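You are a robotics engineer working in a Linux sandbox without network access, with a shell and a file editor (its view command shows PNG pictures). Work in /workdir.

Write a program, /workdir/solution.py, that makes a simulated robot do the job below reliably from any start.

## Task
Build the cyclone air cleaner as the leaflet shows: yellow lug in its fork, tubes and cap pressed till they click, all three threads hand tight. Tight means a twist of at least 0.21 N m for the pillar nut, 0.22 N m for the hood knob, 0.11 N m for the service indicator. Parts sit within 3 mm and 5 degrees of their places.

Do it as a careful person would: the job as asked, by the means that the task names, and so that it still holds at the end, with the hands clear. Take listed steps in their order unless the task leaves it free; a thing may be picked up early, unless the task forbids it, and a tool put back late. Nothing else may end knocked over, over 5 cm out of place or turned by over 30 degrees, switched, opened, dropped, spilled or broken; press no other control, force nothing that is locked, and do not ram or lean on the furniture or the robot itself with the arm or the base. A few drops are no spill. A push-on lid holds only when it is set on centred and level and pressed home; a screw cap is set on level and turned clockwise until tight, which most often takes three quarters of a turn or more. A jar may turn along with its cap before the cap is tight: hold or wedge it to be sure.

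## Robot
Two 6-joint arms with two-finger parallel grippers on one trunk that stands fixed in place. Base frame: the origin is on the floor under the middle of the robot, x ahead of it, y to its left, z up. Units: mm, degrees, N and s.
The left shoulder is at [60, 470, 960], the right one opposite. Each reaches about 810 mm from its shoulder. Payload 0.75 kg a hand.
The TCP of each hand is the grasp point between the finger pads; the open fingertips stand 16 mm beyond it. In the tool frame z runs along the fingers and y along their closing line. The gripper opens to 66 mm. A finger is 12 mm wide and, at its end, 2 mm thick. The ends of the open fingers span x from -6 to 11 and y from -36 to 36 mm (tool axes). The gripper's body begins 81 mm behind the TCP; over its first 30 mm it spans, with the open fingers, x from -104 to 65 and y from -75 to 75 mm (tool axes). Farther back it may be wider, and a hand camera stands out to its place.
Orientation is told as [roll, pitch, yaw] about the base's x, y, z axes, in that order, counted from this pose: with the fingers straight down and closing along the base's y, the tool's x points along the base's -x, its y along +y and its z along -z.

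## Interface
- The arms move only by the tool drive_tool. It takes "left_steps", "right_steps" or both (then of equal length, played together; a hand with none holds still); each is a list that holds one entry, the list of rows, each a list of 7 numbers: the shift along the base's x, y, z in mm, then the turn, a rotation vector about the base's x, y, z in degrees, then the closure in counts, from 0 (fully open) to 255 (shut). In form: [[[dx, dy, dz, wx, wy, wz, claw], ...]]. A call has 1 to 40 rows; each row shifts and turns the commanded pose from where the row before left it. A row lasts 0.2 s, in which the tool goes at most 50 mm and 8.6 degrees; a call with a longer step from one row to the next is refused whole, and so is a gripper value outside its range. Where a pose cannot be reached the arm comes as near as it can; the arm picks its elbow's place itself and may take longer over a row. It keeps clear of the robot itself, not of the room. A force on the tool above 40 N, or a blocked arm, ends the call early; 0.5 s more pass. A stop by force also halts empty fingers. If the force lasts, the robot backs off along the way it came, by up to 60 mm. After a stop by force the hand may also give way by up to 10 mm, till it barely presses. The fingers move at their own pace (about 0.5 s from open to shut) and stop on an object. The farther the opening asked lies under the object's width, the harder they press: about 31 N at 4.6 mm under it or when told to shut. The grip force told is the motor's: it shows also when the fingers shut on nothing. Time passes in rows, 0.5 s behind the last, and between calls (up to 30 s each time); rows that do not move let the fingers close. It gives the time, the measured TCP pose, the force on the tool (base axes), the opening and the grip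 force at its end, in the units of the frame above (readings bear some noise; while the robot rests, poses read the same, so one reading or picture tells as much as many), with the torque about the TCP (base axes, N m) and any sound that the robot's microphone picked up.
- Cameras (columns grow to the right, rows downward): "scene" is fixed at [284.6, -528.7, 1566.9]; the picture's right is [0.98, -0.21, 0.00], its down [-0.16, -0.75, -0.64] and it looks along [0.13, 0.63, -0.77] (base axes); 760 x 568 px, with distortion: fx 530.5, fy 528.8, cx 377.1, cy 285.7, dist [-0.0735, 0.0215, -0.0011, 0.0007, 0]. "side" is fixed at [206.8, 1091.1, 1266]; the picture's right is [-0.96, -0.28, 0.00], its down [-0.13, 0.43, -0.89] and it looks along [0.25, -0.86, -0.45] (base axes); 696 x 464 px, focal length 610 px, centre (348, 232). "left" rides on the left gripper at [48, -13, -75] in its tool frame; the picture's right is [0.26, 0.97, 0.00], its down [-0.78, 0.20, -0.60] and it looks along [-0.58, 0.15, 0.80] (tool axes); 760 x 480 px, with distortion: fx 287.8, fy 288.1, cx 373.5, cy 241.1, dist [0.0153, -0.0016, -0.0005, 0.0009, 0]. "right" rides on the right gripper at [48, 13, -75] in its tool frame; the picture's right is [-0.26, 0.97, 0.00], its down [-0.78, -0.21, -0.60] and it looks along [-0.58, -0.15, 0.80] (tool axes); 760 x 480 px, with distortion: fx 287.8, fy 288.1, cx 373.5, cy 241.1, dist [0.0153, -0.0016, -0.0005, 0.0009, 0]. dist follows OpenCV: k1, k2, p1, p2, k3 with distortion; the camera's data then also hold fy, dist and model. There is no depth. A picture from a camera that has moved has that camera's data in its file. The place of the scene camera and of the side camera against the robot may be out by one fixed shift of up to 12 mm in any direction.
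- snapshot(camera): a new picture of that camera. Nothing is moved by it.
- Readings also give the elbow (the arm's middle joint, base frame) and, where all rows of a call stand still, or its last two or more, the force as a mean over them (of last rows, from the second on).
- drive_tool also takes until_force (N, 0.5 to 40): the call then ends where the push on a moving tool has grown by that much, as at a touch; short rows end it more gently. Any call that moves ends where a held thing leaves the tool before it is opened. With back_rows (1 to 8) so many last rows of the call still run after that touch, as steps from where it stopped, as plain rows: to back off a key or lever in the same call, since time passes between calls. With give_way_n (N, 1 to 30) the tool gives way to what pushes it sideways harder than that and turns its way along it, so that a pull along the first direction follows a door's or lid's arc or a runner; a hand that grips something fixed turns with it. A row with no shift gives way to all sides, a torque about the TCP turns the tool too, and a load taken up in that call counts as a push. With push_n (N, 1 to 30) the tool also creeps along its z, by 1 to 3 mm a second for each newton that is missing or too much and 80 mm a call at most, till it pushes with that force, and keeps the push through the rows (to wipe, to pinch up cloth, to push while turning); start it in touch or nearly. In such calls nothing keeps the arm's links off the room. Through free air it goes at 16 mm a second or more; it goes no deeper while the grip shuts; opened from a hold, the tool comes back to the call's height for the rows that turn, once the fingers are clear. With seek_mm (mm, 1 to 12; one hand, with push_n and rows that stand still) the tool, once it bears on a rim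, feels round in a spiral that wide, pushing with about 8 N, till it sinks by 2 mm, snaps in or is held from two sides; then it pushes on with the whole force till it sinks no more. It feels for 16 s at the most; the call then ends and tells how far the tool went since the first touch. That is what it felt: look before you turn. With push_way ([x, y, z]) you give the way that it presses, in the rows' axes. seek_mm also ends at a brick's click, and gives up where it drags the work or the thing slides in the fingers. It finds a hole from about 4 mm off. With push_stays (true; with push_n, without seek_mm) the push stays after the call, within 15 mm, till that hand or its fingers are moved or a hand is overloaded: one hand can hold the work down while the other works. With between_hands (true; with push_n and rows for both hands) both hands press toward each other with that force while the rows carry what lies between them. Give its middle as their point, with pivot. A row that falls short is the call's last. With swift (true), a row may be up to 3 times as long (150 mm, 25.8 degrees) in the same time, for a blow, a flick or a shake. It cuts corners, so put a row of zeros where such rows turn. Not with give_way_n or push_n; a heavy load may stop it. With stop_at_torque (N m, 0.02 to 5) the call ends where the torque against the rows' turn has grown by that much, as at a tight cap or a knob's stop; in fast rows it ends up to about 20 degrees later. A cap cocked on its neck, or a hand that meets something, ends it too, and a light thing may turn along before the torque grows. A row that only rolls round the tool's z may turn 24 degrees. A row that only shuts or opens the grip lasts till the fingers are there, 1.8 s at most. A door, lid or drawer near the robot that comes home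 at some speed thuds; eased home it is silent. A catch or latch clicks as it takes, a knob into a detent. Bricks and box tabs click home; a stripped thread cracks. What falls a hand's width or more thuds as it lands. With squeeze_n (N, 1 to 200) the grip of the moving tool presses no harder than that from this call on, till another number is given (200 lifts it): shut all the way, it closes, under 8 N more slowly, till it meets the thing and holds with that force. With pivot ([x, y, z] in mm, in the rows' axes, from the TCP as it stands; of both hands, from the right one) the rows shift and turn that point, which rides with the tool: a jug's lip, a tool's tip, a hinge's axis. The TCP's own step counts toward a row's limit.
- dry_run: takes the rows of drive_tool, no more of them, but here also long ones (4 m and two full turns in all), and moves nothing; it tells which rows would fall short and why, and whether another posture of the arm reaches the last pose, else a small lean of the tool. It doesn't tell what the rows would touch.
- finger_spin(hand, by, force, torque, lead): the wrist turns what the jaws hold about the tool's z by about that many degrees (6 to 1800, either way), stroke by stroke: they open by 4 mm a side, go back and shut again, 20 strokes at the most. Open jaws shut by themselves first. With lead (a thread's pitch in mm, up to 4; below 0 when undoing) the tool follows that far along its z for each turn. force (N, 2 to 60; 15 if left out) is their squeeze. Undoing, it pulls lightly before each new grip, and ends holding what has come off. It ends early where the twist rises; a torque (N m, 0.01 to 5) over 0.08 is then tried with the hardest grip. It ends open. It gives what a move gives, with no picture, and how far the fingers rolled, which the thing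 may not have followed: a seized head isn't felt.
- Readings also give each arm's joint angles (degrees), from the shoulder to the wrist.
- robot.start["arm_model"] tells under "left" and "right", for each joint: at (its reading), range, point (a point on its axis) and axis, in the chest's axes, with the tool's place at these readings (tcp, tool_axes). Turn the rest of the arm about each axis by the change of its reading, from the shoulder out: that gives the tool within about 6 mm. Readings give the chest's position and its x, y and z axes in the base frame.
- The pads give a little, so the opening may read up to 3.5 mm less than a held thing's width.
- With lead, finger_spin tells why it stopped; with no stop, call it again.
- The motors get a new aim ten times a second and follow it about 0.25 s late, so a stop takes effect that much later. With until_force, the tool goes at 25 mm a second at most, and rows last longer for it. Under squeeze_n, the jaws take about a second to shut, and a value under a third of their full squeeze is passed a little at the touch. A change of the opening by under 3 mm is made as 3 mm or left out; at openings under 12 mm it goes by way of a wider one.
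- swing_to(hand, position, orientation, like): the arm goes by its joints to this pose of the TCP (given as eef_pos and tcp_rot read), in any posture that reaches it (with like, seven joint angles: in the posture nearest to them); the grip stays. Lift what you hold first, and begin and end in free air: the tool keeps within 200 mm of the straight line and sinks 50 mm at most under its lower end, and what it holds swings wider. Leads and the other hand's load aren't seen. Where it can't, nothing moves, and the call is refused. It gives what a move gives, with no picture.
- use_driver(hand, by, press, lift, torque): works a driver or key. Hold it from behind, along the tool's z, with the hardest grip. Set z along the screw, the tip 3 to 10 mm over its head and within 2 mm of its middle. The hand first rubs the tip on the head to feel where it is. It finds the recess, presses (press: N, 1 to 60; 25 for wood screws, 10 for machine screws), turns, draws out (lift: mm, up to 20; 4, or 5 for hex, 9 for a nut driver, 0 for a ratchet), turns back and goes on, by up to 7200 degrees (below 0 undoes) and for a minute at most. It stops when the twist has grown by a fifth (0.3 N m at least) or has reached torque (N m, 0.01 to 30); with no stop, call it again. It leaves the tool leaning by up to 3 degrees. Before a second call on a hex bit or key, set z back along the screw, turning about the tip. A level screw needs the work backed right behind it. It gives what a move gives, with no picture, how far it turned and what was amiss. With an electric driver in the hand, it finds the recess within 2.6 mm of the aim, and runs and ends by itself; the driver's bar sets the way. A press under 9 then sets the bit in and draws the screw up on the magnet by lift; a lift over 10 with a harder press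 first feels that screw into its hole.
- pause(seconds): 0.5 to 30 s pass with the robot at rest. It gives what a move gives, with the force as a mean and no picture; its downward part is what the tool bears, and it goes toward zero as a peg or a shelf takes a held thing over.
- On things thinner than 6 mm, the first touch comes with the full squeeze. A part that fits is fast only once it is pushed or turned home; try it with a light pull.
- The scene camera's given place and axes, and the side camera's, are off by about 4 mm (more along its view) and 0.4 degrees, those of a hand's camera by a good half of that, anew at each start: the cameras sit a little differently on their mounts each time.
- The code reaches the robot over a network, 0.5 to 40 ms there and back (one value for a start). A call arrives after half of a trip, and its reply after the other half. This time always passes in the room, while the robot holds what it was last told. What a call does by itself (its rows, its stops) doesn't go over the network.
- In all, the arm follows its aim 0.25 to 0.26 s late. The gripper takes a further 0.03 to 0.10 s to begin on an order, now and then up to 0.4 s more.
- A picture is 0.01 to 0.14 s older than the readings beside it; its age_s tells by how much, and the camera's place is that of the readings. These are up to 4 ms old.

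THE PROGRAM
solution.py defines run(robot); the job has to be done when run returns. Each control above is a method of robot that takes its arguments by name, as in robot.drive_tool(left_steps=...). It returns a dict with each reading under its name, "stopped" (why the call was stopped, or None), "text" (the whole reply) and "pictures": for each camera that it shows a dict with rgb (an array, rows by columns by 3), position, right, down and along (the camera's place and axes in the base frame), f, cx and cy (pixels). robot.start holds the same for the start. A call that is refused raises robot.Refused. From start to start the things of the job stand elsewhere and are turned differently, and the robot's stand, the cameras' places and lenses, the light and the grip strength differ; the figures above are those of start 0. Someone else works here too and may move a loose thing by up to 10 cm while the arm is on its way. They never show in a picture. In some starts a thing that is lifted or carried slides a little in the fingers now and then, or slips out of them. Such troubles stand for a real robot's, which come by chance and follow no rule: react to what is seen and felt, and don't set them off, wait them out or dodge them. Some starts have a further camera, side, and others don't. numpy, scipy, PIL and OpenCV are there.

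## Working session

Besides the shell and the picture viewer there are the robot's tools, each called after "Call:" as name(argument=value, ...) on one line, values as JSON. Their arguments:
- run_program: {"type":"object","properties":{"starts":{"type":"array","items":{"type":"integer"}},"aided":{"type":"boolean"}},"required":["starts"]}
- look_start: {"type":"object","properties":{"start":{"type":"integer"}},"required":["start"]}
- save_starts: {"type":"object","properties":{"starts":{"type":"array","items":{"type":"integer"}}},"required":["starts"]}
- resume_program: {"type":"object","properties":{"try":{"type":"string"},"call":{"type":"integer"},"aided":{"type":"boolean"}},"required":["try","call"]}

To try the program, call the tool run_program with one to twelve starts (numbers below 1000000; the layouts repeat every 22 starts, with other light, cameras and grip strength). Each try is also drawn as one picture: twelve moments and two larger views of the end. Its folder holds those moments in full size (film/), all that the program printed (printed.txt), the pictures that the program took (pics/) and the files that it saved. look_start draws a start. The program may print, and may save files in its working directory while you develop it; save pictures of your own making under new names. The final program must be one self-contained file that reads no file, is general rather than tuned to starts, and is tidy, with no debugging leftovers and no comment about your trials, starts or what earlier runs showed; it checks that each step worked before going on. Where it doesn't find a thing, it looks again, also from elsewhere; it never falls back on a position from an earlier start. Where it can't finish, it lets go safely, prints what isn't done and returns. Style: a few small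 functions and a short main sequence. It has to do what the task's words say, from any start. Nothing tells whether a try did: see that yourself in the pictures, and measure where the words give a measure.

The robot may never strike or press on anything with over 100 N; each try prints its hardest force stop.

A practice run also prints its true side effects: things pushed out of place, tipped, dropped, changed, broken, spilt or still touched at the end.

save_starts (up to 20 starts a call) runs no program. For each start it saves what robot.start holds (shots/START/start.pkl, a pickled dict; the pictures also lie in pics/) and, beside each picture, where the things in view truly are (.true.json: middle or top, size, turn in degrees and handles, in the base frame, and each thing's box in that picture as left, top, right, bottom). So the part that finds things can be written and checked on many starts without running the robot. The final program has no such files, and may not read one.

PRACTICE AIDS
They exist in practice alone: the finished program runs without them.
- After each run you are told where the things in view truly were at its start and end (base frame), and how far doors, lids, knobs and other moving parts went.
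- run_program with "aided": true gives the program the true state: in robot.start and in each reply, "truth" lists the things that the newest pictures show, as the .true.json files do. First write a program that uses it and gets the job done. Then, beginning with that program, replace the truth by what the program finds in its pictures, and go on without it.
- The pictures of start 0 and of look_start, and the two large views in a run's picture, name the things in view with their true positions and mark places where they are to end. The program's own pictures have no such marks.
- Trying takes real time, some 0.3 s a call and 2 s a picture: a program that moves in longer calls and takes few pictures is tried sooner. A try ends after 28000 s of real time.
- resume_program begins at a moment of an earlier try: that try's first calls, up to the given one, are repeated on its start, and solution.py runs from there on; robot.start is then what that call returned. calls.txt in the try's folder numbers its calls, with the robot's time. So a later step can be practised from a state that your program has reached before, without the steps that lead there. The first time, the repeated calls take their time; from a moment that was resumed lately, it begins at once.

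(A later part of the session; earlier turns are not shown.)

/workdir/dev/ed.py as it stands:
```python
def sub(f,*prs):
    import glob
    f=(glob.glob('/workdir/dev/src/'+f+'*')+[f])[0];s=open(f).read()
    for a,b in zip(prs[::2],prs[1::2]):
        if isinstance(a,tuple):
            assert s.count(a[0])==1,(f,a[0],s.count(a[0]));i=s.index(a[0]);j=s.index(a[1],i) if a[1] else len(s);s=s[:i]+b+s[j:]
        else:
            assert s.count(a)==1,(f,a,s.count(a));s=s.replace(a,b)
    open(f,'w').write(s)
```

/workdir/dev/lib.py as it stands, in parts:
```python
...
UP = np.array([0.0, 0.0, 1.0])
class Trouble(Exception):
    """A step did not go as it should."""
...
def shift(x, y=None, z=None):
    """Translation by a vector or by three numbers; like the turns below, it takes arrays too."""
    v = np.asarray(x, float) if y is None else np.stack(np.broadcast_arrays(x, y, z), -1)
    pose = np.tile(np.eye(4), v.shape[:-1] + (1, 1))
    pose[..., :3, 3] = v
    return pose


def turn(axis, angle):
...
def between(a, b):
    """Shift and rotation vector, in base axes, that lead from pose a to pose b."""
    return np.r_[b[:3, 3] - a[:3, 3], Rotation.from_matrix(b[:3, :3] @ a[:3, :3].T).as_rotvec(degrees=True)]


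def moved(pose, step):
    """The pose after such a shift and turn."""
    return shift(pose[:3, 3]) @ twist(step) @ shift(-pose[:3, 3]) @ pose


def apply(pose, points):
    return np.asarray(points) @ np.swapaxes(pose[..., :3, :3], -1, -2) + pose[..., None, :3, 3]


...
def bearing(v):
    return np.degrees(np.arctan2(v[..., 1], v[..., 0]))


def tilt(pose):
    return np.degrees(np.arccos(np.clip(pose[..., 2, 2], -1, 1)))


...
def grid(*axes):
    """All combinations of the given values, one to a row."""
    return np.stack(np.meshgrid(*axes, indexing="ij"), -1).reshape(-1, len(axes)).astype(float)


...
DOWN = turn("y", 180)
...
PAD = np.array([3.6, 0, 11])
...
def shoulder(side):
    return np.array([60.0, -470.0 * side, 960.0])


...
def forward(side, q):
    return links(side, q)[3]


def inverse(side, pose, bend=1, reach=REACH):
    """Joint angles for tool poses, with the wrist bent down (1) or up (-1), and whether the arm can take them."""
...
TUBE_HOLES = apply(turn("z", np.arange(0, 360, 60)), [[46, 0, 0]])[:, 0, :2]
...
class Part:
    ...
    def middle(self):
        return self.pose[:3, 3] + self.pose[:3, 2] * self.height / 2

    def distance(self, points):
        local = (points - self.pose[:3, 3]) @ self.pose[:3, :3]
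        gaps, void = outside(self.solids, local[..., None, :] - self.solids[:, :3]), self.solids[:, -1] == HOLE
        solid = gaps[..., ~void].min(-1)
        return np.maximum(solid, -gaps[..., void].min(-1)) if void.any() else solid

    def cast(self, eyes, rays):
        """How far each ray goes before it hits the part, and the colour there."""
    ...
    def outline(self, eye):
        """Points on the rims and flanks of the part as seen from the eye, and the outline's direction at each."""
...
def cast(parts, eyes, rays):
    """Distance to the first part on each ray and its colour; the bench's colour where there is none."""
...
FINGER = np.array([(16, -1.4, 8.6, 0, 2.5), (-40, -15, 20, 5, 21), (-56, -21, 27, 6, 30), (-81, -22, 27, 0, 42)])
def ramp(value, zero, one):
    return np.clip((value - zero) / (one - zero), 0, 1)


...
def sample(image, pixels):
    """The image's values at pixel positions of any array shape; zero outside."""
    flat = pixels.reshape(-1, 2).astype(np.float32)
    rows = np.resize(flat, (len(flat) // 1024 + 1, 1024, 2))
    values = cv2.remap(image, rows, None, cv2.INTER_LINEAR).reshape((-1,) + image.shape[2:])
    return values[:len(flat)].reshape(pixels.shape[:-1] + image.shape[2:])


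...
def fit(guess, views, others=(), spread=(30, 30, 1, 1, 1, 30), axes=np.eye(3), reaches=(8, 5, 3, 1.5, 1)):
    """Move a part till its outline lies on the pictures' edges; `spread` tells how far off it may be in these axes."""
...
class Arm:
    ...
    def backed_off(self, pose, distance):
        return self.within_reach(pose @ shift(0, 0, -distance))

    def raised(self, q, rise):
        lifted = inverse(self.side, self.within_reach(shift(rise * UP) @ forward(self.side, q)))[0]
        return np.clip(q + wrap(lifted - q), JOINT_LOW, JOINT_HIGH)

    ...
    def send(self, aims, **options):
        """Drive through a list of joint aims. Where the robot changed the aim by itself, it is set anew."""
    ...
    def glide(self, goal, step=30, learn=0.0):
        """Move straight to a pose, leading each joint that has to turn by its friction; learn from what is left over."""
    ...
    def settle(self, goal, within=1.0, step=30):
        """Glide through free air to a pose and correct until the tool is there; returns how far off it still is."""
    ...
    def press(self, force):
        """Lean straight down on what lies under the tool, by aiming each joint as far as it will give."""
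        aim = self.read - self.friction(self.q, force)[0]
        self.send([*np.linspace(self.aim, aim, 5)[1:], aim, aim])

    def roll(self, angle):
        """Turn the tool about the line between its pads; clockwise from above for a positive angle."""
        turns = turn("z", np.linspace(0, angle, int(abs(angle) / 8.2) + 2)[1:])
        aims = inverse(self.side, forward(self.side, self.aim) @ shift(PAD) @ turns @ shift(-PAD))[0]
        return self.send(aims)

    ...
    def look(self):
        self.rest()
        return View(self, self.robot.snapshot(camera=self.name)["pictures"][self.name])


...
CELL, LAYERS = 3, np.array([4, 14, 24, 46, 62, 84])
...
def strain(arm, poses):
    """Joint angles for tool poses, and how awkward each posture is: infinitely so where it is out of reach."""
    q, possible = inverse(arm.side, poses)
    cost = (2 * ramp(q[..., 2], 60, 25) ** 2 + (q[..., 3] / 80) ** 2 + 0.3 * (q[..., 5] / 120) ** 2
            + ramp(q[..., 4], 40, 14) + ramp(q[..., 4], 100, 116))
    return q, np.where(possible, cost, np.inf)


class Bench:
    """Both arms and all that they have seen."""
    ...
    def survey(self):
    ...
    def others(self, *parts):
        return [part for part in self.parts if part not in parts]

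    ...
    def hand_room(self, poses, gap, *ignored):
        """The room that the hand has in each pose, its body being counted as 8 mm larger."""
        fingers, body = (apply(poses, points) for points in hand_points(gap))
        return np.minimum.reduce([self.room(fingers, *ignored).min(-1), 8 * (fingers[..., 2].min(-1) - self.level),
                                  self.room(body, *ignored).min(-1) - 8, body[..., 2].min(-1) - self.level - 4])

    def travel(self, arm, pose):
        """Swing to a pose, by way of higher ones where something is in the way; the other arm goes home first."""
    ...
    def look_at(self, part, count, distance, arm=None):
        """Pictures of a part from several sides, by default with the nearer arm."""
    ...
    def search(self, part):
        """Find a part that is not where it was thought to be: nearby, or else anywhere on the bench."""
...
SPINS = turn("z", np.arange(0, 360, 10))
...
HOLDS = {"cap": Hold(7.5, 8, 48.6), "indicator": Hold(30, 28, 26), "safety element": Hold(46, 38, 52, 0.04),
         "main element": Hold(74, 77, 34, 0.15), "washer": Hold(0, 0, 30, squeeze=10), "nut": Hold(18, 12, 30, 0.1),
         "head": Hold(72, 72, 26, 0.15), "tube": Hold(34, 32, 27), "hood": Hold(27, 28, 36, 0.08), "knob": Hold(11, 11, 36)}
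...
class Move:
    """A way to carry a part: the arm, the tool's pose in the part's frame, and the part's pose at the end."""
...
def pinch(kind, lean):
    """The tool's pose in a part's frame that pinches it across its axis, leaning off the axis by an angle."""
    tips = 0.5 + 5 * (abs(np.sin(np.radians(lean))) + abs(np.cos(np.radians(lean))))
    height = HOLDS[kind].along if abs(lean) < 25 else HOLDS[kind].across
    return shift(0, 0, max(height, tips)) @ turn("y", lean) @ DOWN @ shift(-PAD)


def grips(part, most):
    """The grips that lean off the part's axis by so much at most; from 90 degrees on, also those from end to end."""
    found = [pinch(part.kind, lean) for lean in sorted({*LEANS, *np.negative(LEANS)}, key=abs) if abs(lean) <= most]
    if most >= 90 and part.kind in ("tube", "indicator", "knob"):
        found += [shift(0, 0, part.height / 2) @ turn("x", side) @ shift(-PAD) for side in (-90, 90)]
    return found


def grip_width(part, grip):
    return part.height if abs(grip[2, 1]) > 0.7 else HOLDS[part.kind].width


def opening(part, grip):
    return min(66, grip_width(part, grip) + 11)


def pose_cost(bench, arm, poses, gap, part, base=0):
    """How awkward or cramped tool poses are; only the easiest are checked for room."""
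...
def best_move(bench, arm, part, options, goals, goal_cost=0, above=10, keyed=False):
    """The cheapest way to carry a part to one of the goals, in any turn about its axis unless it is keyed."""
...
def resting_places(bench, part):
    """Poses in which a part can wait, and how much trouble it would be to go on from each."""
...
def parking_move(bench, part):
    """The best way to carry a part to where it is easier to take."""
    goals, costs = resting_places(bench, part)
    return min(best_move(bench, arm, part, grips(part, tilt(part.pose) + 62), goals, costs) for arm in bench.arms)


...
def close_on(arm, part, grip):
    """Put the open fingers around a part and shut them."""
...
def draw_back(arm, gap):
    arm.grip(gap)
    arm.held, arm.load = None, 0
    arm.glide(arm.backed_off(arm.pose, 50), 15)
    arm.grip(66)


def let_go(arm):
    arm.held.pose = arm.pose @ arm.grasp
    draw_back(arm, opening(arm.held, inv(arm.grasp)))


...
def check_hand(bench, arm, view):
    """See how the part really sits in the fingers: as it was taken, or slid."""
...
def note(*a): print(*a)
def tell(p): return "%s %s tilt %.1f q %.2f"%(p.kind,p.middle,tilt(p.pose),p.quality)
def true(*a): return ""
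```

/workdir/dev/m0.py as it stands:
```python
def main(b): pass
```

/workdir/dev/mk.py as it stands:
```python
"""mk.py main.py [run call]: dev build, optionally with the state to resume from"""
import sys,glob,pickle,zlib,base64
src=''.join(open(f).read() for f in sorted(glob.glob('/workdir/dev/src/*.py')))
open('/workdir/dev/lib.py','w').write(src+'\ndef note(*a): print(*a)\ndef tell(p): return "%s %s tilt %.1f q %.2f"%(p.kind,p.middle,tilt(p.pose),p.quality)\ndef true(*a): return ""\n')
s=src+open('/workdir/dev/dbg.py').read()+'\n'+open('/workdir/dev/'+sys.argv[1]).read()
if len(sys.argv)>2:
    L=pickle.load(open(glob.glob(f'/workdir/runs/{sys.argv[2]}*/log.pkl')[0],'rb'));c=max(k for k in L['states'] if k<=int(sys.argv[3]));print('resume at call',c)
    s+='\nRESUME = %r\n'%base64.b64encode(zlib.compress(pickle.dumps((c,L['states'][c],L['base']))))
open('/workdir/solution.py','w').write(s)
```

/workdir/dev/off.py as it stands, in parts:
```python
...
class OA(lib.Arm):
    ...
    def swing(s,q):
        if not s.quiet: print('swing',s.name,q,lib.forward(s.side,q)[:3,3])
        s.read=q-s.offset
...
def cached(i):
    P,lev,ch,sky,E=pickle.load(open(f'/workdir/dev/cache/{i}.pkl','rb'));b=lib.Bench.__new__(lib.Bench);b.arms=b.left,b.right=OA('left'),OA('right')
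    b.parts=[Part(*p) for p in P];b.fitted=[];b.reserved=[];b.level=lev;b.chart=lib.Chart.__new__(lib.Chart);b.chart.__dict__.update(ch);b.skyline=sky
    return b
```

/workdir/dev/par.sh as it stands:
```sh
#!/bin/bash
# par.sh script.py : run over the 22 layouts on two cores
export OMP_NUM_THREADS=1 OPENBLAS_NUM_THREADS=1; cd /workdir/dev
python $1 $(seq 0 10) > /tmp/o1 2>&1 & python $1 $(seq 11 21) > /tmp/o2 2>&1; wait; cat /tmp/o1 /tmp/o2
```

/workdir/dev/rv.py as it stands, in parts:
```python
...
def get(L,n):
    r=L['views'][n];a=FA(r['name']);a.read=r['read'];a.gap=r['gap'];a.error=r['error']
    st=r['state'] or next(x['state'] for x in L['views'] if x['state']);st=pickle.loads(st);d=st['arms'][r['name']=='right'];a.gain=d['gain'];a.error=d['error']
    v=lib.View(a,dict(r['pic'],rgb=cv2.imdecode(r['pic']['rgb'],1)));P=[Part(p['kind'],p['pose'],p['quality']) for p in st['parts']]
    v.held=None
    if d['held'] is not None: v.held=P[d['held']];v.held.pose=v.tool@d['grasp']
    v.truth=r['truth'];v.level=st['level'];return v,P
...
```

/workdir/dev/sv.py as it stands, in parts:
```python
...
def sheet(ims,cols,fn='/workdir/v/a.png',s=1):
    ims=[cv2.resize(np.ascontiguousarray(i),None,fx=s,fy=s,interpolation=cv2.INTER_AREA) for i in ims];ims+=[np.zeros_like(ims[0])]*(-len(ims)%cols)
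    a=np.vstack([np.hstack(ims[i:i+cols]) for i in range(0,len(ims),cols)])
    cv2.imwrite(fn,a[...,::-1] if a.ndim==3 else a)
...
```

```bash
cd /workdir/dev; export OMP_NUM_THREADS=1 OPENBLAS_NUM_THREADS=1
cat > src/80_job.py <<'E'


# ---------------------------------------------------------------- fitting the parts

@dataclass
class Thread:
    """Its length, its pitch, the twist that counts as tight (N m), and for how many readings it must stand still."""
    length: float
    pitch: float
    tight: float
    lasting: int = 3


@dataclass
class Step:
    """A part's seat, the height over it from which it is lowered, and how far the hand may lean meanwhile."""
    kind: str
    at: tuple
    above: float
    lean: float
    base: str = "canister"
    clicks: bool = False
    thread: Thread = None

    def seat(self, bench):
        base = bench.part(self.base).pose
        return shift(base[:3, 3]) @ turn("z", bearing(base[:, 0])) @ shift(self.at)


STEPS = [Step("cap", (110.5, 0, 50.5), 16, 45, clicks=True),
         Step("indicator", (-112.5, 0, 40), 12, 90, thread=Thread(4, 1, 0.11)),
         Step("safety element", (0, 0, 7.5), 108, 30),
         Step("main element", (0, 0, 7.5), 108, 30),
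         Step("washer", (0, 0, 92), 22, 45),
         Step("nut", (0, 0, 105), 10, 0, thread=Thread(8.5, 1.5, 0.21, 12)),
         Step("head", (0, 0, 78), 132, 30),
         *(Step("tube", (*at, 36), 18, 90, "head", clicks=True) for at in TUBE_HOLES),
         Step("hood", (0, 0, 155), 55, 30),
         Step("knob", (0, 0, 198.3), 12, 0, thread=Thread(7, 1.25, 0.22))]
# Where to try a part that catches on something: shifts in x and y, and a turn.
SEEK = [(0, 0, 0), (0, 0, 2.5), (1.5, 0, -2.5), (-1.5, 0, 5), (0, 1.5, -5), (0, -1.5, 0),
        (2, 2, 2.5), (-2, -2, -2.5), (-2, 2, 7.5), (2, -2, -7.5), (3.5, 0, 0), (-3.5, 0, 0), (0, 3.5, 0), (0, -3.5, 0)]


def lower(arm, goal, above):
    """Lower the held part until something bears it; returns its height over the goal."""
    arm.settle(shift(above * UP) @ goal @ inv(arm.grasp))
    for wanted in np.arange(above - 4, -13, -4):
        went = arm.glide(shift(wanted * UP) @ goal @ inv(arm.grasp), 4)
        height = (arm.pose @ arm.grasp - goal)[2, 3]
        if not went or (arm.force[2] > 6.5 and height > wanted + 1.5) or (wanted < -2 and height > wanted + 3):
            break
    note('  lowered', between(goal, arm.pose @ arm.grasp), 'wanted %.0f' % wanted, arm.force, arm.gap)  # DEV
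    if height < -5:
        raise Trouble(f"the {arm.held.kind} missed its seat")
    return height


def press_home(arm):
    """Press down harder and harder; tells whether it clicked."""
    height = arm.pose[2, 3]
    for force in range(14, 57, 6):
        if "snap" in arm.heard or arm.force[2] > 31 or arm.pose[2, 3] < height - 5:
            break
        arm.press(force)
    note('  pressed', force, arm.force, '%.1f' % (arm.pose[2, 3] - height), arm.heard)  # DEV
    arm.swing(arm.q)
    return "snap" in arm.heard


def poke(bench, part):
    """Press a part home with the tips of the shut fingers; tells whether it clicked."""
    arm = bench.left
    poses = shift(part.pose[:3, 3] + part.height * UP) @ SPINS @ DOWN @ shift(-PAD[0], 0, -FINGER[0, 0])
    pose = poses[pose_cost(bench, arm, poses, 0, part).argmin()]
    arm.grip(0)
    bench.travel(arm, shift(30 * UP) @ pose)
    arm.settle(shift(6 * UP) @ pose)
    for depth in (3, 7, 11):
        if arm.force[2] < 5:
            arm.glide(shift(-depth * UP) @ pose, 3)
    clicked = press_home(arm)
    arm.glide(shift(40 * UP) @ pose, 10)
    arm.grip(66)
    return clicked


def catches(arm):
    """Give the held part a first turn, and tell by a light pull whether its thread has caught."""
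    arm.roll(min(arm.q[5] + 160, 240))
    height = arm.pose[2, 3]
    arm.press(-14)
    caught = arm.pose[2, 3] < height + 2.5
    note('  catch %.1f' % (arm.pose[2, 3] - height), arm.force)  # DEV
    arm.swing(arm.q)
    return caught


def insert(bench, step, goal):
    """Carry the held part to its seat and set it in; where it catches on something, try a little to the side."""
    arm, base, above = bench.left, bench.part(step.base), step.above
    goal = inv(step.seat(bench)) @ goal
    bench.follow(base, [bring(bench, arm, shift(above * UP) @ step.seat(bench) @ goal)], 0.42)
    for x, y, yaw in SEEK:
        height = lower(arm, shift(x, y, 0) @ step.seat(bench) @ goal @ turn("z", yaw), above)
        if height < 3.5 and (not step.thread or step.lean or catches(arm)):
            return
        above = min(height + 6, step.above + 10)
        arm.glide(shift(6 * UP) @ arm.pose)
        check_hand(bench, arm, arm.look())
    raise Trouble(f"the {step.kind} does not go in")


def regrip(bench, part):
    """Wind the wrist back over a part on its thread, look where exactly it is, and grip it."""
    arm, grip = bench.left, pinch(part.kind, 0)
    grip = SPINS[abs(inverse(arm.side, part.pose @ SPINS @ grip)[0][:, 5] - 155).argmin()] @ grip
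    arm.grip(opening(part, grip) + 4)
    if norm(arm.pose[:3, 3] - (part.pose @ grip)[:3, 3]) > 15:
        bench.travel(arm, shift(45 * UP) @ part.pose @ grip)
    arm.swing(inverse(arm.side, shift(7 * UP) @ part.pose @ grip)[0])
    if not bench.follow(part, [arm.look()], 0.2):
        raise Trouble(f"the {part.kind} is not under the hand")
    arm.settle(part.pose @ grip, 1.3, 10)
    arm.grip(0, squeeze_n=200)
    if abs(arm.gap - grip_width(part, grip)) > 6:
        raise Trouble(f"the {part.kind} is not between the fingers")


def screw(bench, part, step):
    """Turn a part clockwise, stroke by stroke, until it stands still under more than the twist that is asked for."""
    arm, thread, twists = bench.left, step.thread, []
    for _ in range(22):
        regrip(bench, part)
        stroke = []
        while arm.q[5] > -140 and sum(twist > 0.14 for twist in stroke) < 3 and arm.roll(24):
            stroke.append(arm.twist)
        note('  stroke', *['%d' % (100 * t) for t in stroke], arm.force, arm.gap, arm.heard, true(part.kind, part.middle))  # DEV
        twists = (twists + stroke)[-thread.lasting:]
        part.pose[2, 3] = max(part.pose[2, 3] - thread.pitch * len(stroke) / 15, step.seat(bench)[2, 3] - thread.length)
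        if len(twists) == thread.lasting and np.quantile(twists, 0.15) > 0.11 and max(twists) > thread.tight + 0.1:
            return draw_back(arm, HOLDS[part.kind].width + 15)
    raise Trouble(f"the {part.kind} does not get tight")


def is_seated(bench, part, step):
    """Look at the canister, and tell whether the part sits in its place."""
    believed, part.pose = part.pose, step.seat(bench)
    views = bench.look_at(part, 2, 180 + part.size, bench.left)
    bench.follow(bench.part("canister"), views, 0.25)
    spread = (4, 4, 1, 0.3, 0.3, 4)
    seen = fit(Part(part.kind, step.seat(bench)), views, bench.others(part), spread, reaches=(5, 3, 2, 1))
    off = between(step.seat(bench), seen.pose)
    note('SEATED?', tell(seen), off, true(part.kind, seen.middle))  # DEV
    seated = seen.quality > 0.25 and norm(off[:2]) < 4 and off[2] < 4
    part.pose = moved(step.seat(bench), off * [1, 1, 0, 0, 0, 1]) if seated else believed
    return seated


def place(bench, step):
    """Fetch a part and set it in, until it is seen in its place."""
    arm = bench.left
    for _ in range(5):
        part, goal = fetch(bench, step)
        arm.heard = ""
        try:
            insert(bench, step, goal)
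            if step.clicks:
                press_home(arm)
            let_go(arm)
        except Trouble as trouble:
            print(f"Trying again: {trouble}.")
            if arm.held:
                put_aside(bench, arm)
        if is_seated(bench, part, step):
            return part
    raise Trouble(f"the {step.kind} does not stay in its place")


def fasten(bench, part, step):
    """See to it that a part in its place has clicked, or is screwed tight."""
    arm = bench.left
    for _ in range(3):
        try:
            if step.thread:
                screw(bench, part, step)
            if not step.clicks or "snap" in arm.heard or poke(bench, part):
                return
        except Trouble as trouble:
            print(f"Trying again: {trouble}.")
            draw_back(arm, 66)
        if not is_seated(bench, part, step):
            break
    raise Trouble(f"the {step.kind} is not fast")


def run(robot):
    bench, steps = Bench(robot), list(STEPS)
    try:
        bench.survey()
        pull_closer(bench)
        while steps:
            part = place(bench, steps[0])
            bench.fitted.append(part)
            fasten(bench, part, steps[0])
            steps.pop(0)
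        print("The air cleaner is built.")
    except Trouble as trouble:
        print(f"Stopped: {trouble}. Not done: {', '.join(step.kind for step in steps)}.")
    for arm in bench.arms:
        with suppress(Trouble):
            if arm.held:
                put_aside(bench, arm)
            bench.travel(arm, forward(arm.side, arm.home))
E
cat > src/77_fetch.py <<'E'


def put_aside(bench, arm):
    """Lift the held part clear and set it down on a free spot."""
    part, grip = arm.held, inv(arm.grasp)
    with suppress(Trouble):
        arm.glide(forward(arm.side, arm.raised(arm.q, max(bench.level + 215 - (arm.pose @ arm.grasp)[2, 3], 0))), 8)
        goals, costs = resting_places(bench, part)
        goals = (goals[:, None] @ SPINS[::3]).reshape(-1, 4, 4)
        costs = pose_cost(bench, arm, goals @ grip, opening(part, grip), part, np.repeat(costs, len(SPINS[::3])))
        set_down(bench, arm, goals[costs.argmin()])


def make_way(bench, part):
    """Move what lies on a part, or else the part to a handier place, or else a neighbour that is in the hand's way."""
    near = sorted(bench.loose(), key=lambda other: (not lies_on(other, part), norm(other.middle - part.middle)))
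    for other in near[:4]:
        move = parking_move(bench, other)
        if move.arm:
            return park(bench, other, move)
    bench.search(part)


def lies_on(upper, lower):
    points = upper.outline(upper.middle + 500)[0]
    return upper is not lower and upper.middle[2] > lower.middle[2] + 4 and np.isfinite(cast([lower], points, -UP)[0]).mean() > 0.15


def fetch(bench, step):
    """Get a part for this step into the left hand, gripped so that it can be fitted; returns it and its goal."""
    for patience in (9, 10, 12, 14, 18, 24, 30, 40, 50, 60):
        parts = [part for part in bench.loose() if part.kind == step.kind] or [bench.rediscover(step.kind)]
        parts.sort(key=lambda part: norm(part.middle - shoulder(bench.left.side)))
        moves = [Move() if any(lies_on(other, part) for other in bench.loose()) else fitting_move(bench, part, step)
                 for part in parts[:3]]
        move = min(moves)
        part = parts[moves.index(move)]
        note('FETCH', tell(part), 'cost %.1f' % move.cost, 'lean %.0f' % tilt(move.grip @ DOWN) if move.arm else '')  # DEV
        if move.cost > patience:
            make_way(bench, parts[0])
        elif take(bench, part, move):
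            return part, move.goal
    raise Trouble(f"the {step.kind} can't be picked up")


# ---------------------------------------------------------------- drawing the canister within reach

def overreach(poses):
    """By how much the canister's stud or port is too far off for the left hand to work on from straight above."""
    spots = apply(poses, [(0, 0, 0), (-112.5, 0, 0), (110.5, 0, 0)]) - shoulder(-1)
    return (norm(spots[..., :2], axis=-1) - [500, 560, 580]).max(-1)


def best_pull(bench):
    """The cheapest way to slide the canister by its rim: the grip, the poses it passes, and the parts in the way."""
    canister, best = bench.part("canister"), (np.inf,)
    plate = grid(np.linspace(-145, 145, 24), np.linspace(-80, 80, 14), [8])
    for heading in range(60, 240, 10):
        way = turn("z", heading)[:3, 0]
        path = shift(np.outer(range(0, 260, 10), way)) @ canister.pose
        if overreach(path).min() > 0:
            continue
        path = path[:(overreach(path) <= 0).argmax() + 1]
        swept = apply(path[1:], plate).reshape(-1, 3)
        blocking = [part for part in bench.loose() if part.distance(swept).min() < 4]
        cost = len(path) / 6 + sum(part.size / 25 for part in blocking)
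        cost += (bench.room(swept, canister, *bench.loose()) < 0).sum() + 20 * (not bench.chart.on_bench(swept).all())
        for spin, sway in itertools.product((-90, 90), (0, 10, 20)):
            grip = (shift(canister.pose[:3, 3] + 68 * way + 72 * UP) @ turn("z", heading) @ turn("y", sway)
                    @ turn("z", spin) @ DOWN @ shift(-PAD))
            ends = path[[0, -1]] @ inv(canister.pose) @ grip
            total = cost + sway / 5 + strain(bench.left, ends)[1].sum()
            if total < best[0]:
                best = total, ends, path, blocking
    if len(best) == 1:
        raise Trouble("the canister is out of reach")
    note('PULL cost %.1f' % best[0], best[2][-1, :2, 3] - canister.pose[:2, 3], 'sway %.0f' % tilt(best[1][0] @ DOWN), [p.kind for p in best[3]])  # DEV
    return best[1:]


def pull(bench, start, end):
    """Pinch the canister's rim, slide it, and look where it has got to."""
    arm, canister = bench.left, bench.part("canister")
    bench.travel(arm, arm.backed_off(start, 55))
    bench.follow(canister, [arm.look()], 0.3)
    arm.grip(26)
    arm.settle(start @ shift(0, 0, -25), 2)
    arm.settle(start, 2, 10)
    arm.grip(0)
    arm.glide(end, 5)
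    canister.pose = shift((arm.pose - start)[:3, 3] * [1, 1, 0]) @ canister.pose
    arm.swing(arm.q)
    draw_back(arm, 26)
    if not bench.follow(canister, bench.look_at(canister, 2, 260, arm), 0.35):
        bench.search(canister)


def pull_closer(bench):
    """Clear the way, and slide the canister to where the left hand can work on it."""
    canister = bench.part("canister")
    for _ in range(16):
        if overreach(canister.pose) < 15:
            break
        ends, path, blocking = best_pull(bench)
        bench.reserved = [Part("canister", pose) for pose in path[::-3]]
        if blocking:
            make_way(bench, blocking[0])
        else:
            pull(bench, *ends)
    bench.reserved = []
E
python - <<'E'
from ed import sub
sub('10','import itertools\n','import itertools\nfrom contextlib import suppress\n')
sub('40', ('        if self.held and self.gap < 12:','    def send('), '''        self.check_load()

    def check_load(self):
        if self.held and self.gap < 12:
            lost, self.held, self.load, self.aim = self.held, None, 0, self.read
            lost.pose = self.pose @ self.grasp
            self.grip(66)
            raise Trouble(f"the {lost.kind} slipped out of the fingers")

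''', ''' or "push_n" in options:''',':',
'''        self.force = np.array(told.get("mean force", told["wrist_force"]))
''','''        self.force, self.twist = np.array(told.get("mean force", told["wrist_force"])), told["moment"][2]
''')
sub('55','''    def clutter(self, known):''','''    def on_bench(self, points):
        return sample(self.bench, ((points[:, :2] - self.low) / CELL)[:, ::-1]) > 0

    def clutter(self, known):''')
sub('60','self.parts, self.fitted = [], []','self.parts, self.fitted, self.reserved = [], [], []',
'''    def room(self, points''','''    def loose(self):
        return [part for part in self.others(*self.fitted) if part.kind in HOLDS]

    def follow(self, part, views, quality):
        """Where a part of the assembly is seen well enough, move the whole assembly to where that part is seen."""
        spread = (20, 20, 0.3, 0.01, 0.01, 10 if part.kind in ("canister", "head") else 0.01)
        seen = fit(part, views, self.others(part), spread)
        note('  follow', part.kind, 'q %.2f' % seen.quality, between(part.pose, seen.pose)[[0, 1, 5]])  # DEV
        if seen.quality > quality:
            change = moved(part.pose, between(part.pose, seen.pose) * [1, 1, 0, 0, 0, 1]) @ inv(part.pose)
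            for member in (self.part("canister"), *self.fitted):
                member.pose = change @ member.pose
        return seen.quality > quality

    def room(self, points''')
sub('70','''    far = norm((spots''','''    room = np.min([room, *(ghost.distance(spots + 2 * UP) - radius - 10 for ghost in bench.reserved)], 0)
    far = norm((spots''',
('def fitting_move','def parking_move'),'''def fitting_move(bench, part, step):
    """The best way for the left arm to carry a part to its seat; on a thread, the wrist needs room to turn."""
    goals, options = step.seat(bench) @ SPINS, grips(part, step.lean)
    wound = 0 if step.lean else 9 * ramp(inverse(bench.left.side, goals @ options[0])[0][:, 5], 80, 30)
    return best_move(bench, bench.left, part, options, goals, wound, step.above, keyed=part.kind == "head")


''')
sub('75',('def close_on','def draw_back'),'''def close_on(arm, part, grip):
    """Put the open fingers around a part and shut them; tells whether it is between them."""
    pose = part.pose @ grip
    arm.grip(opening(part, grip))
    arm.settle(pose @ shift(0, 0, -26), 2.5)
    if part.kind == "washer":
        arm.settle(shift(3 * UP) @ pose, 1.3, step=10)
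        arm.glide(shift(-UP) @ pose)
    else:
        arm.settle(pose, 1.3, step=10)
    arm.grip(0, squeeze_n=HOLDS[part.kind].squeeze)
    off = between(inv(grip), inv(arm.pose) @ part.pose)
    note('  gap', arm.gap, 'grasp off', off)  # DEV
    if not -6 < arm.gap - grip_width(part, grip) < 3:
        draw_back(arm, opening(part, grip))
        return False
    arm.held, arm.grasp, arm.load = part, moved(inv(grip), off * [1, 0, 1, 0, 1, 0]), HOLDS[part.kind].weight
    return True


''',
('def take(','def check_hand'),'''def take(bench, part, move):
    """Have a last look at a part from just over it, and grip it; where that fails, find it anew."""
    arm = move.arm
    bench.travel(arm, arm.backed_off(part.pose @ move.grip, 35 + part.radius))
    seen = fit(part, [arm.look()], bench.others(part), (20, 20, 1, 2, 2, 30))
    note('  hover q %.2f' % seen.quality, seen.middle - part.middle, true(part.kind, part.middle))  # DEV
    if seen.quality > 0.25:
        part.pose = seen.pose
        if close_on(arm, part, move.grip):
            return True
    bench.search(part)
    return False


''',
('def bring(',None),'''def bring(bench, arm, pose):
    """Lift the held part, carry it to a little over a pose, and look."""
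    arm.glide(forward(arm.side, arm.raised(arm.q, 50)), 15)
    bench.travel(arm, forward(arm.side, arm.raised(inverse(arm.side, pose @ inv(arm.grasp))[0], 25)))
    view = arm.look()
    check_hand(bench, arm, view)
    return view


def set_down(bench, arm, goal):
    bring(bench, arm, shift(10 * UP) @ goal)
    arm.settle(shift(8 * UP) @ goal @ inv(arm.grasp), 2)
    arm.glide(shift(-UP) @ goal @ inv(arm.grasp), 4)
    note('  down', between(goal, arm.pose @ arm.grasp), arm.force)  # DEV
    let_go(arm)


def park(bench, part, move):
    """Set a part down where it is easier to take."""
    note('PARK', tell(part), move.arm.name, 'cost %.1f lean %.0f' % (move.cost, tilt(move.grip @ DOWN)), move.goal[:3, 3], 'tilt %.0f' % tilt(move.goal))  # DEV
    if take(bench, part, move):
        try:
            set_down(bench, move.arm, move.goal)
        except Trouble as trouble:
            print(f"Trying again: {trouble}.")
            if move.arm.held:
                put_aside(bench, move.arm)
            bench.search(part)
''')
E
python mk.py m0.py
cat > t_plan.py <<'E'
"""plan the whole job offline with perfect execution"""
from off import *
import time
OA.quiet=True;V='-v' in sys.argv;OUT=[]
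lib.note=(lambda *a:print(*a)) if V else (lambda *a:None)
def trav(b,arm,pose):
    try: b.travel(arm,pose)
    except lib.Trouble as e: OUT.append('!NOWAY');arm.read=lib.inverse(arm.side,pose)[0]
    q=arm.q
    if ((q<lib.JOINT_LOW-5)|(q>lib.JOINT_HIGH+6)).any(): OUT.append('!LIM%s'%q.round())
def take(b,p,m):
    a=m.arm;trav(b,a,a.backed_off(p.pose@m.grip,35+p.radius));a.read=lib.inverse(a.side,p.pose@m.grip)[0];a.held=p;a.grasp=inv(m.grip);a.gap=lib.grip_width(p,m.grip);a.read=a.raised(a.q,50);return True
def down(b,a,g,above=10):
    trav(b,a,lib.forward(a.side,a.raised(lib.inverse(a.side,shift(0,0,above)@g@inv(a.grasp))[0],25)));a.held.pose=g;a.read=lib.inverse(a.side,a.backed_off(g@inv(a.grasp),50))[0];a.held=None;a.gap=66
def park(b,p,m):
    OUT.append('(%s%s%d%s)'%(p.kind[:3],m.arm.name[0].upper(),m.cost,'_' if tilt(m.goal)>45 else ''));take(b,p,m);down(b,m.arm,m.goal)
    if V: print('   park',p.kind,m.arm.name,p.middle,tilt(m.grip@lib.DOWN))
def pull(b,s,e):
    C=b.part('canister');trav(b,b.left,b.left.backed_off(s,55));OUT.append('PULL%d/%d'%(norm((e-s)[:3,3]),tilt(s@lib.DOWN)));r=b.hand_room(np.array([s,e]),26,C)
    if r.min()<3: OUT.append('!ROOM%d'%r.min())
    C.pose=e@inv(s)@C.pose;b.left.read=lib.inverse(-1,b.left.backed_off(e,50))[0]
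lib.take,lib.park,lib.pull=take,park,pull
for i in [int(a) for a in sys.argv[1:] if a!='-v']:
    b=cached(i);OUT.clear();t0=time.time();b.search=lambda p:OUT.append('?'+p.kind[:3])
    for p in b.parts:
        if p.kind in('tube','nut') and min(norm(p.middle-t['c']) for t in tru(i) if t['kind']==p.kind)>40: b.parts.remove(p)
    try: lib.pull_closer(b)
    except lib.Trouble as e: OUT.append('!!'+str(e))
    for s in lib.STEPS:
        if not [p for p in b.loose() if p.kind==s.kind]: continue
        try:
            fm=lib.fitting_move;C=[];lib.fitting_move=lambda *a:(C.append(m:=fm(*a)),m)[1]
            p,g=lib.fetch(b,s);down(b,b.left,g,s.above);OUT.append('%s%d'%(s.kind[:3],[m.cost for m in C if m.goal is g][0]))
        except lib.Trouble as e: OUT.append('!!'+str(e));p=[p for p in b.loose() if p.kind==s.kind][0];p.pose=s.seat(b)
        lib.fitting_move=fm;b.fitted.append(p)
    print(i,'%.0fs'%(time.time()-t0),*OUT,flush=True)
E
timeout 500 python t_plan.py 0 1 2
```

```text
0 16s (tubL2_) PULL80/0 (capR8) cap3 (indR9_) ind2 saf0 mai0 was5 (nutR16_) (nutL9) nut0 hea1 tub4 tub6 tub6 tub3 (tubL3_) tub5 (hooL3) (hooL0) (hooL0) (hooL0) (hooL0) (hooL0) (hooL0) (hooL0) (hooL0) (hooL0) !!the tube can't be picked up hoo0 (knoR3) kno0
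1 50s (nutL9_) PULL69/0 (knoR2) (wasR12) (tubR7) ?cap ?cap ?cap ?cap ?cap ?cap ?cap !!the cap can't be picked up (indL7_) (indL2_) ind9 saf0 mai0 was3 (nutL7_) (nutL7_) (nutL7_) (nutL7_) (nutL7_) (nutL7_) (nutL7_) (nutL7_) (nutL7_) (nutL7_) !!the nut can't be picked up hea0 tub0 (tubL6_) tub4 (tubR9_) tub3 (knoL0) (knoL0) (knoL0) (knoL0) (knoL0) (knoL0) (knoL0) (knoL0) (knoL0) (knoL0) !!the tube can't be picked up (knoL0) (knoL0) (knoL0) (knoL0) (knoL0) (knoL0) (knoL0) (knoL0) (knoL0) (knoL0) !!the tube can't be picked up (knoL0) (knoL0) (knoL0) (knoL0) (knoL0) (knoL0) (knoL0) (knoL0) (knoL0) (knoL0) !!the tube can't be picked up (hooR9) hoo0 kno0
2 14s (safL0) PULL149/0 (capR7) cap0 ind0 saf0 mai0 was4 (nutL16_) (nutL7_) (nutL7_) (nutL7_) (nutL7_) (nutL7_) (nutL7_) (nutL7_) (nutL7_) (nutL7_) !!the nut can't be picked up hea0 tub2 tub3 tub5 tub3 (tubR6_) tub2 (tubR4_) tub3 (hooR4) hoo0 (knoR1) kno0
```

```bash
cd /workdir/dev; export OMP_NUM_THREADS=1 OPENBLAS_NUM_THREADS=1
sed -i "s/print(i,'%.0fs'%(time.time()-t0),\*OUT,flush=True)/print(i,*[k+('x%d'%n if (n:=len(list(g)))>1 else '') for k,g in lib.itertools.groupby(o.replace(\"the \",'').replace(\" can't be picked up\",'') for o in OUT if not(o[:3].isalpha() and o[3:].isdigit() and int(o[3:])<7))],flush=True)/" t_plan.py; timeout 570 ./par.sh t_plan.py
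```

```text
0 (tubL2_) PULL80/0 (capR8) (indR9_) (nutR16_) (nutL9) (tubL3_) (hooL3) (hooL0)x9 !!tube (knoR3)
1 (nutL9_) PULL69/0 (knoR2) (wasR12) (tubR7) ?capx7 !!cap (indL7_) (indL2_) ind9 (nutL7_)x10 !!nut (tubL6_) (tubR9_) (knoL0)x10 !!tube (knoL0)x10 !!tube (knoL0)x10 !!tube (hooR9)
2 (safL0) PULL149/0 (capR7) (nutL16_) (nutL7_)x9 !!nut (tubR6_) (tubR4_) (hooR4) (knoR1)
3 (safL0) (tubL5_) (tubL3_)x2 PULL140/0 (knoR3) (indR14_) ?capx8 !!cap was8 (nutR15_) (nutR16_)x9 !!nut (tubL6_) (knoL1) ?tubx9 !!tube (knoL0)x10 !!tube (knoL0)x10 !!tube (hooR10)
4 (tubL2_) PULL130/0 (capR3) (indR5_) (nutR13_) (nutL7_)x9 !!nut (tubL7_) (tubR6_) (tubR4_) (hooR3) (knoR8_) (knoL7_) (knoL2)
5 (maiL0) PULL109/0 (capR7) (indR10_) (indL3_) (wasR5) (nutR11_) (nutL7_)x9 !!nut (hooR11) (hooL2) (knoR1) (knoL0)x7 !!tube (knoL0)x10 !!tube
6 (hooL4) (tubL3_) (tubL4_) (tubL2_)x13 (capR5) (indR6_) (tubL2_)x10 !!nut (knoR1) (knoL0)x9 !!tube (knoL0)x10 !!tube
7 (safL1) PULL160/0 (capR6) (knoR3) (knoL0) (tubR5) (tubL0) (hooR10) (tubR6) (tubL0) (tubL3_) (hooL4) (tubL2_) !!indicator (tubR4) (tubR6_) (tubL3_) (tubL0)x7 !!washer (tubL0)x10 !!nut tub8
8 PULL80/0 (capR12) (nutL8_) (tubR7_) (tubL3_) (tubL8) ?indx6 !!indicator (knoR1) ?wasx9 !!washer (nutL7_)x10 !!nut (knoL0)x10 !!tube (knoL0)x10 !!tube (knoL0)x10 !!tube (hooR9)
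9 PULL80/0 (capR7) (indR6_) (nutR18_) (nutL7_) (nutL5) (tubL3_) (tubL8_) (tubR9_) (hooR3) (hooL0) (knoR2) (knoL0)x7 !!tube
10 (safL0) (nutL7_) (tubL3_) PULL130/0 (capR3) (indR9_) (indL3_) (wasR9) (nutL7_)x10 !!nut tub7 (knoL2) (tubR3) (hooL3) (tubR7_) (knoL0)x10 !!tube
11 (safL0) (tubL4_) PULL99/0 (capR5) (indR15_) (indL3_)x9 !!indicator (wasR5) tub7 (hooR10) (hooL4) (tubR10) (knoL1) (tubR4_) (hooL0)x10 !!tube
12 (tubL3_) PULL99/0 (capR11) (indR11_) (nutR4) tub7 (tubR4_) tub8 (knoR1) (knoL0) (tubR4) (knoL0)x10 !!tube (hooR8)
13 (safL0) (tubL3_) PULL150/0 (capR7) (indR9_) ind7 (tubR8) (tubR7_) (nutR18) (nutL1) tub8 (knoL0) (hooR4) (hooL0) (knoL0)x7 !!tube
14 (capR3) (indR8_) ind7 (wasR9) (nutR22_) (nutR16_)x9 !!nut tub7 (tubL4_) (tubR6_) (tubR5_) (knoR1) (tubR8) (hooR8) (hooL2) (knoL0)x8 !!tube
15 (heaL1) (tubL3) PULL209/0 (capR4) (indL4_) (indL3_) (wasR9) (tubR6_) (hooR11) (knoR4) (hooL3) (tubL1) (nutR13) (nutL2) (tubR5_)
16 (safL0) PULL100/0 (capR8) (indR7_) (wasL10) (nutR16_) (nutL8_) (nutL7_)x8 !!nut (tubR8_) tub8 (tubR4) (hooL3) !NOWAY (knoR3)
17 PULL20/0 (knoR2) (capR6) (indR8_) (nutR22_) (nutL9) (knoL0)x10 !!tube (knoL0)x10 !!tube (knoL0)x10 !!tube (knoL0)x10 !!tube (knoL0)x10 !!tube (hooL3)
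18 (safL0) (tubL3_) (tubL5_) PULL140/0 (capR3) (tubL2_) (wasR7) (wasL3)x8 !!indicator (nutR11_) (nutL8_)x9 !!nut (tubR3) (tubR4_) (knoR1) (knoL0)x9 !!tube (knoL0)x10 !!hood
19 (tubL4_) PULL89/0 (capR1) (indR4_) (indL3_) ind11 (wasR3) (nutR5) (tubL4_) (knoR1) (knoL0) (tubR6_) (tubR4_) (knoL0)x10 !!tube (hooR10) (hooL4) (knoL0)x8 !!tube
20 (safL0) PULL59/0 (capR3) (indR10_) (nutL9_) (nutL7) (knoL0)x10 !!tube (knoL0)x10 !!tube (knoL0)x10 !!tube (knoL0)x10 !!tube (knoL0)x10 !!tube (hooR8)
21 PULL70/0 (capR14) (indL4_) (indL2_)x9 !!indicator (wasR10) (nutR8) (tubL6_) (tubL3_) (hooR11) (hooL2) (knoR3) (knoL0)x7 !!tube (tubR4) (tubR7)
```

```bash
cd /workdir/dev; export OMP_NUM_THREADS=1 OPENBLAS_NUM_THREADS=1; cat > top.py <<'E'
"""top.py N ... : plan views of cached benches"""
from off import *
PAL=np.array([(70,130,100),(230,230,220),(50,50,50),(220,40,30),(240,200,0),(50,100,230),(220,200,140),(160,160,160),(150,130,60),(90,90,90),(180,150,40)],np.uint8)
def top(b,s=1.6):
    X,Y=np.mgrid[800:260:-s,720:-460:-s];P=np.c_[X.ravel(),Y.ravel(),np.full(X.size,1100)]
    d,c=lib.cast(b.parts,P,-lib.UP);im=PAL[c];on=b.chart.on_bench(P);im[(c==0)&~on]=20
    sk=lib.sample(b.skyline,((P[:,:2]-b.chart.low)/3)[:,::-1]);im[(c==0)&(sk>0)]=(120,80,120)
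    for p in b.parts:
        if p.kind=='rack': im[(lib.cast([p],P,-lib.UP)[0]==d)&(c==1)]=(170,180,200)
    for sd in(-1,1): im[abs(norm(P[:,:2]-lib.shoulder(sd)[:2],axis=1)-590)<s/2]=(255,255,0)
    return im.reshape(*X.shape,3)
if __name__=='__main__': sheet([lab(top(cached(int(i))),i,1) for i in sys.argv[1:]],2)
E
python top.py 1 3 8 17 20 14
```

```text
(no output)
```

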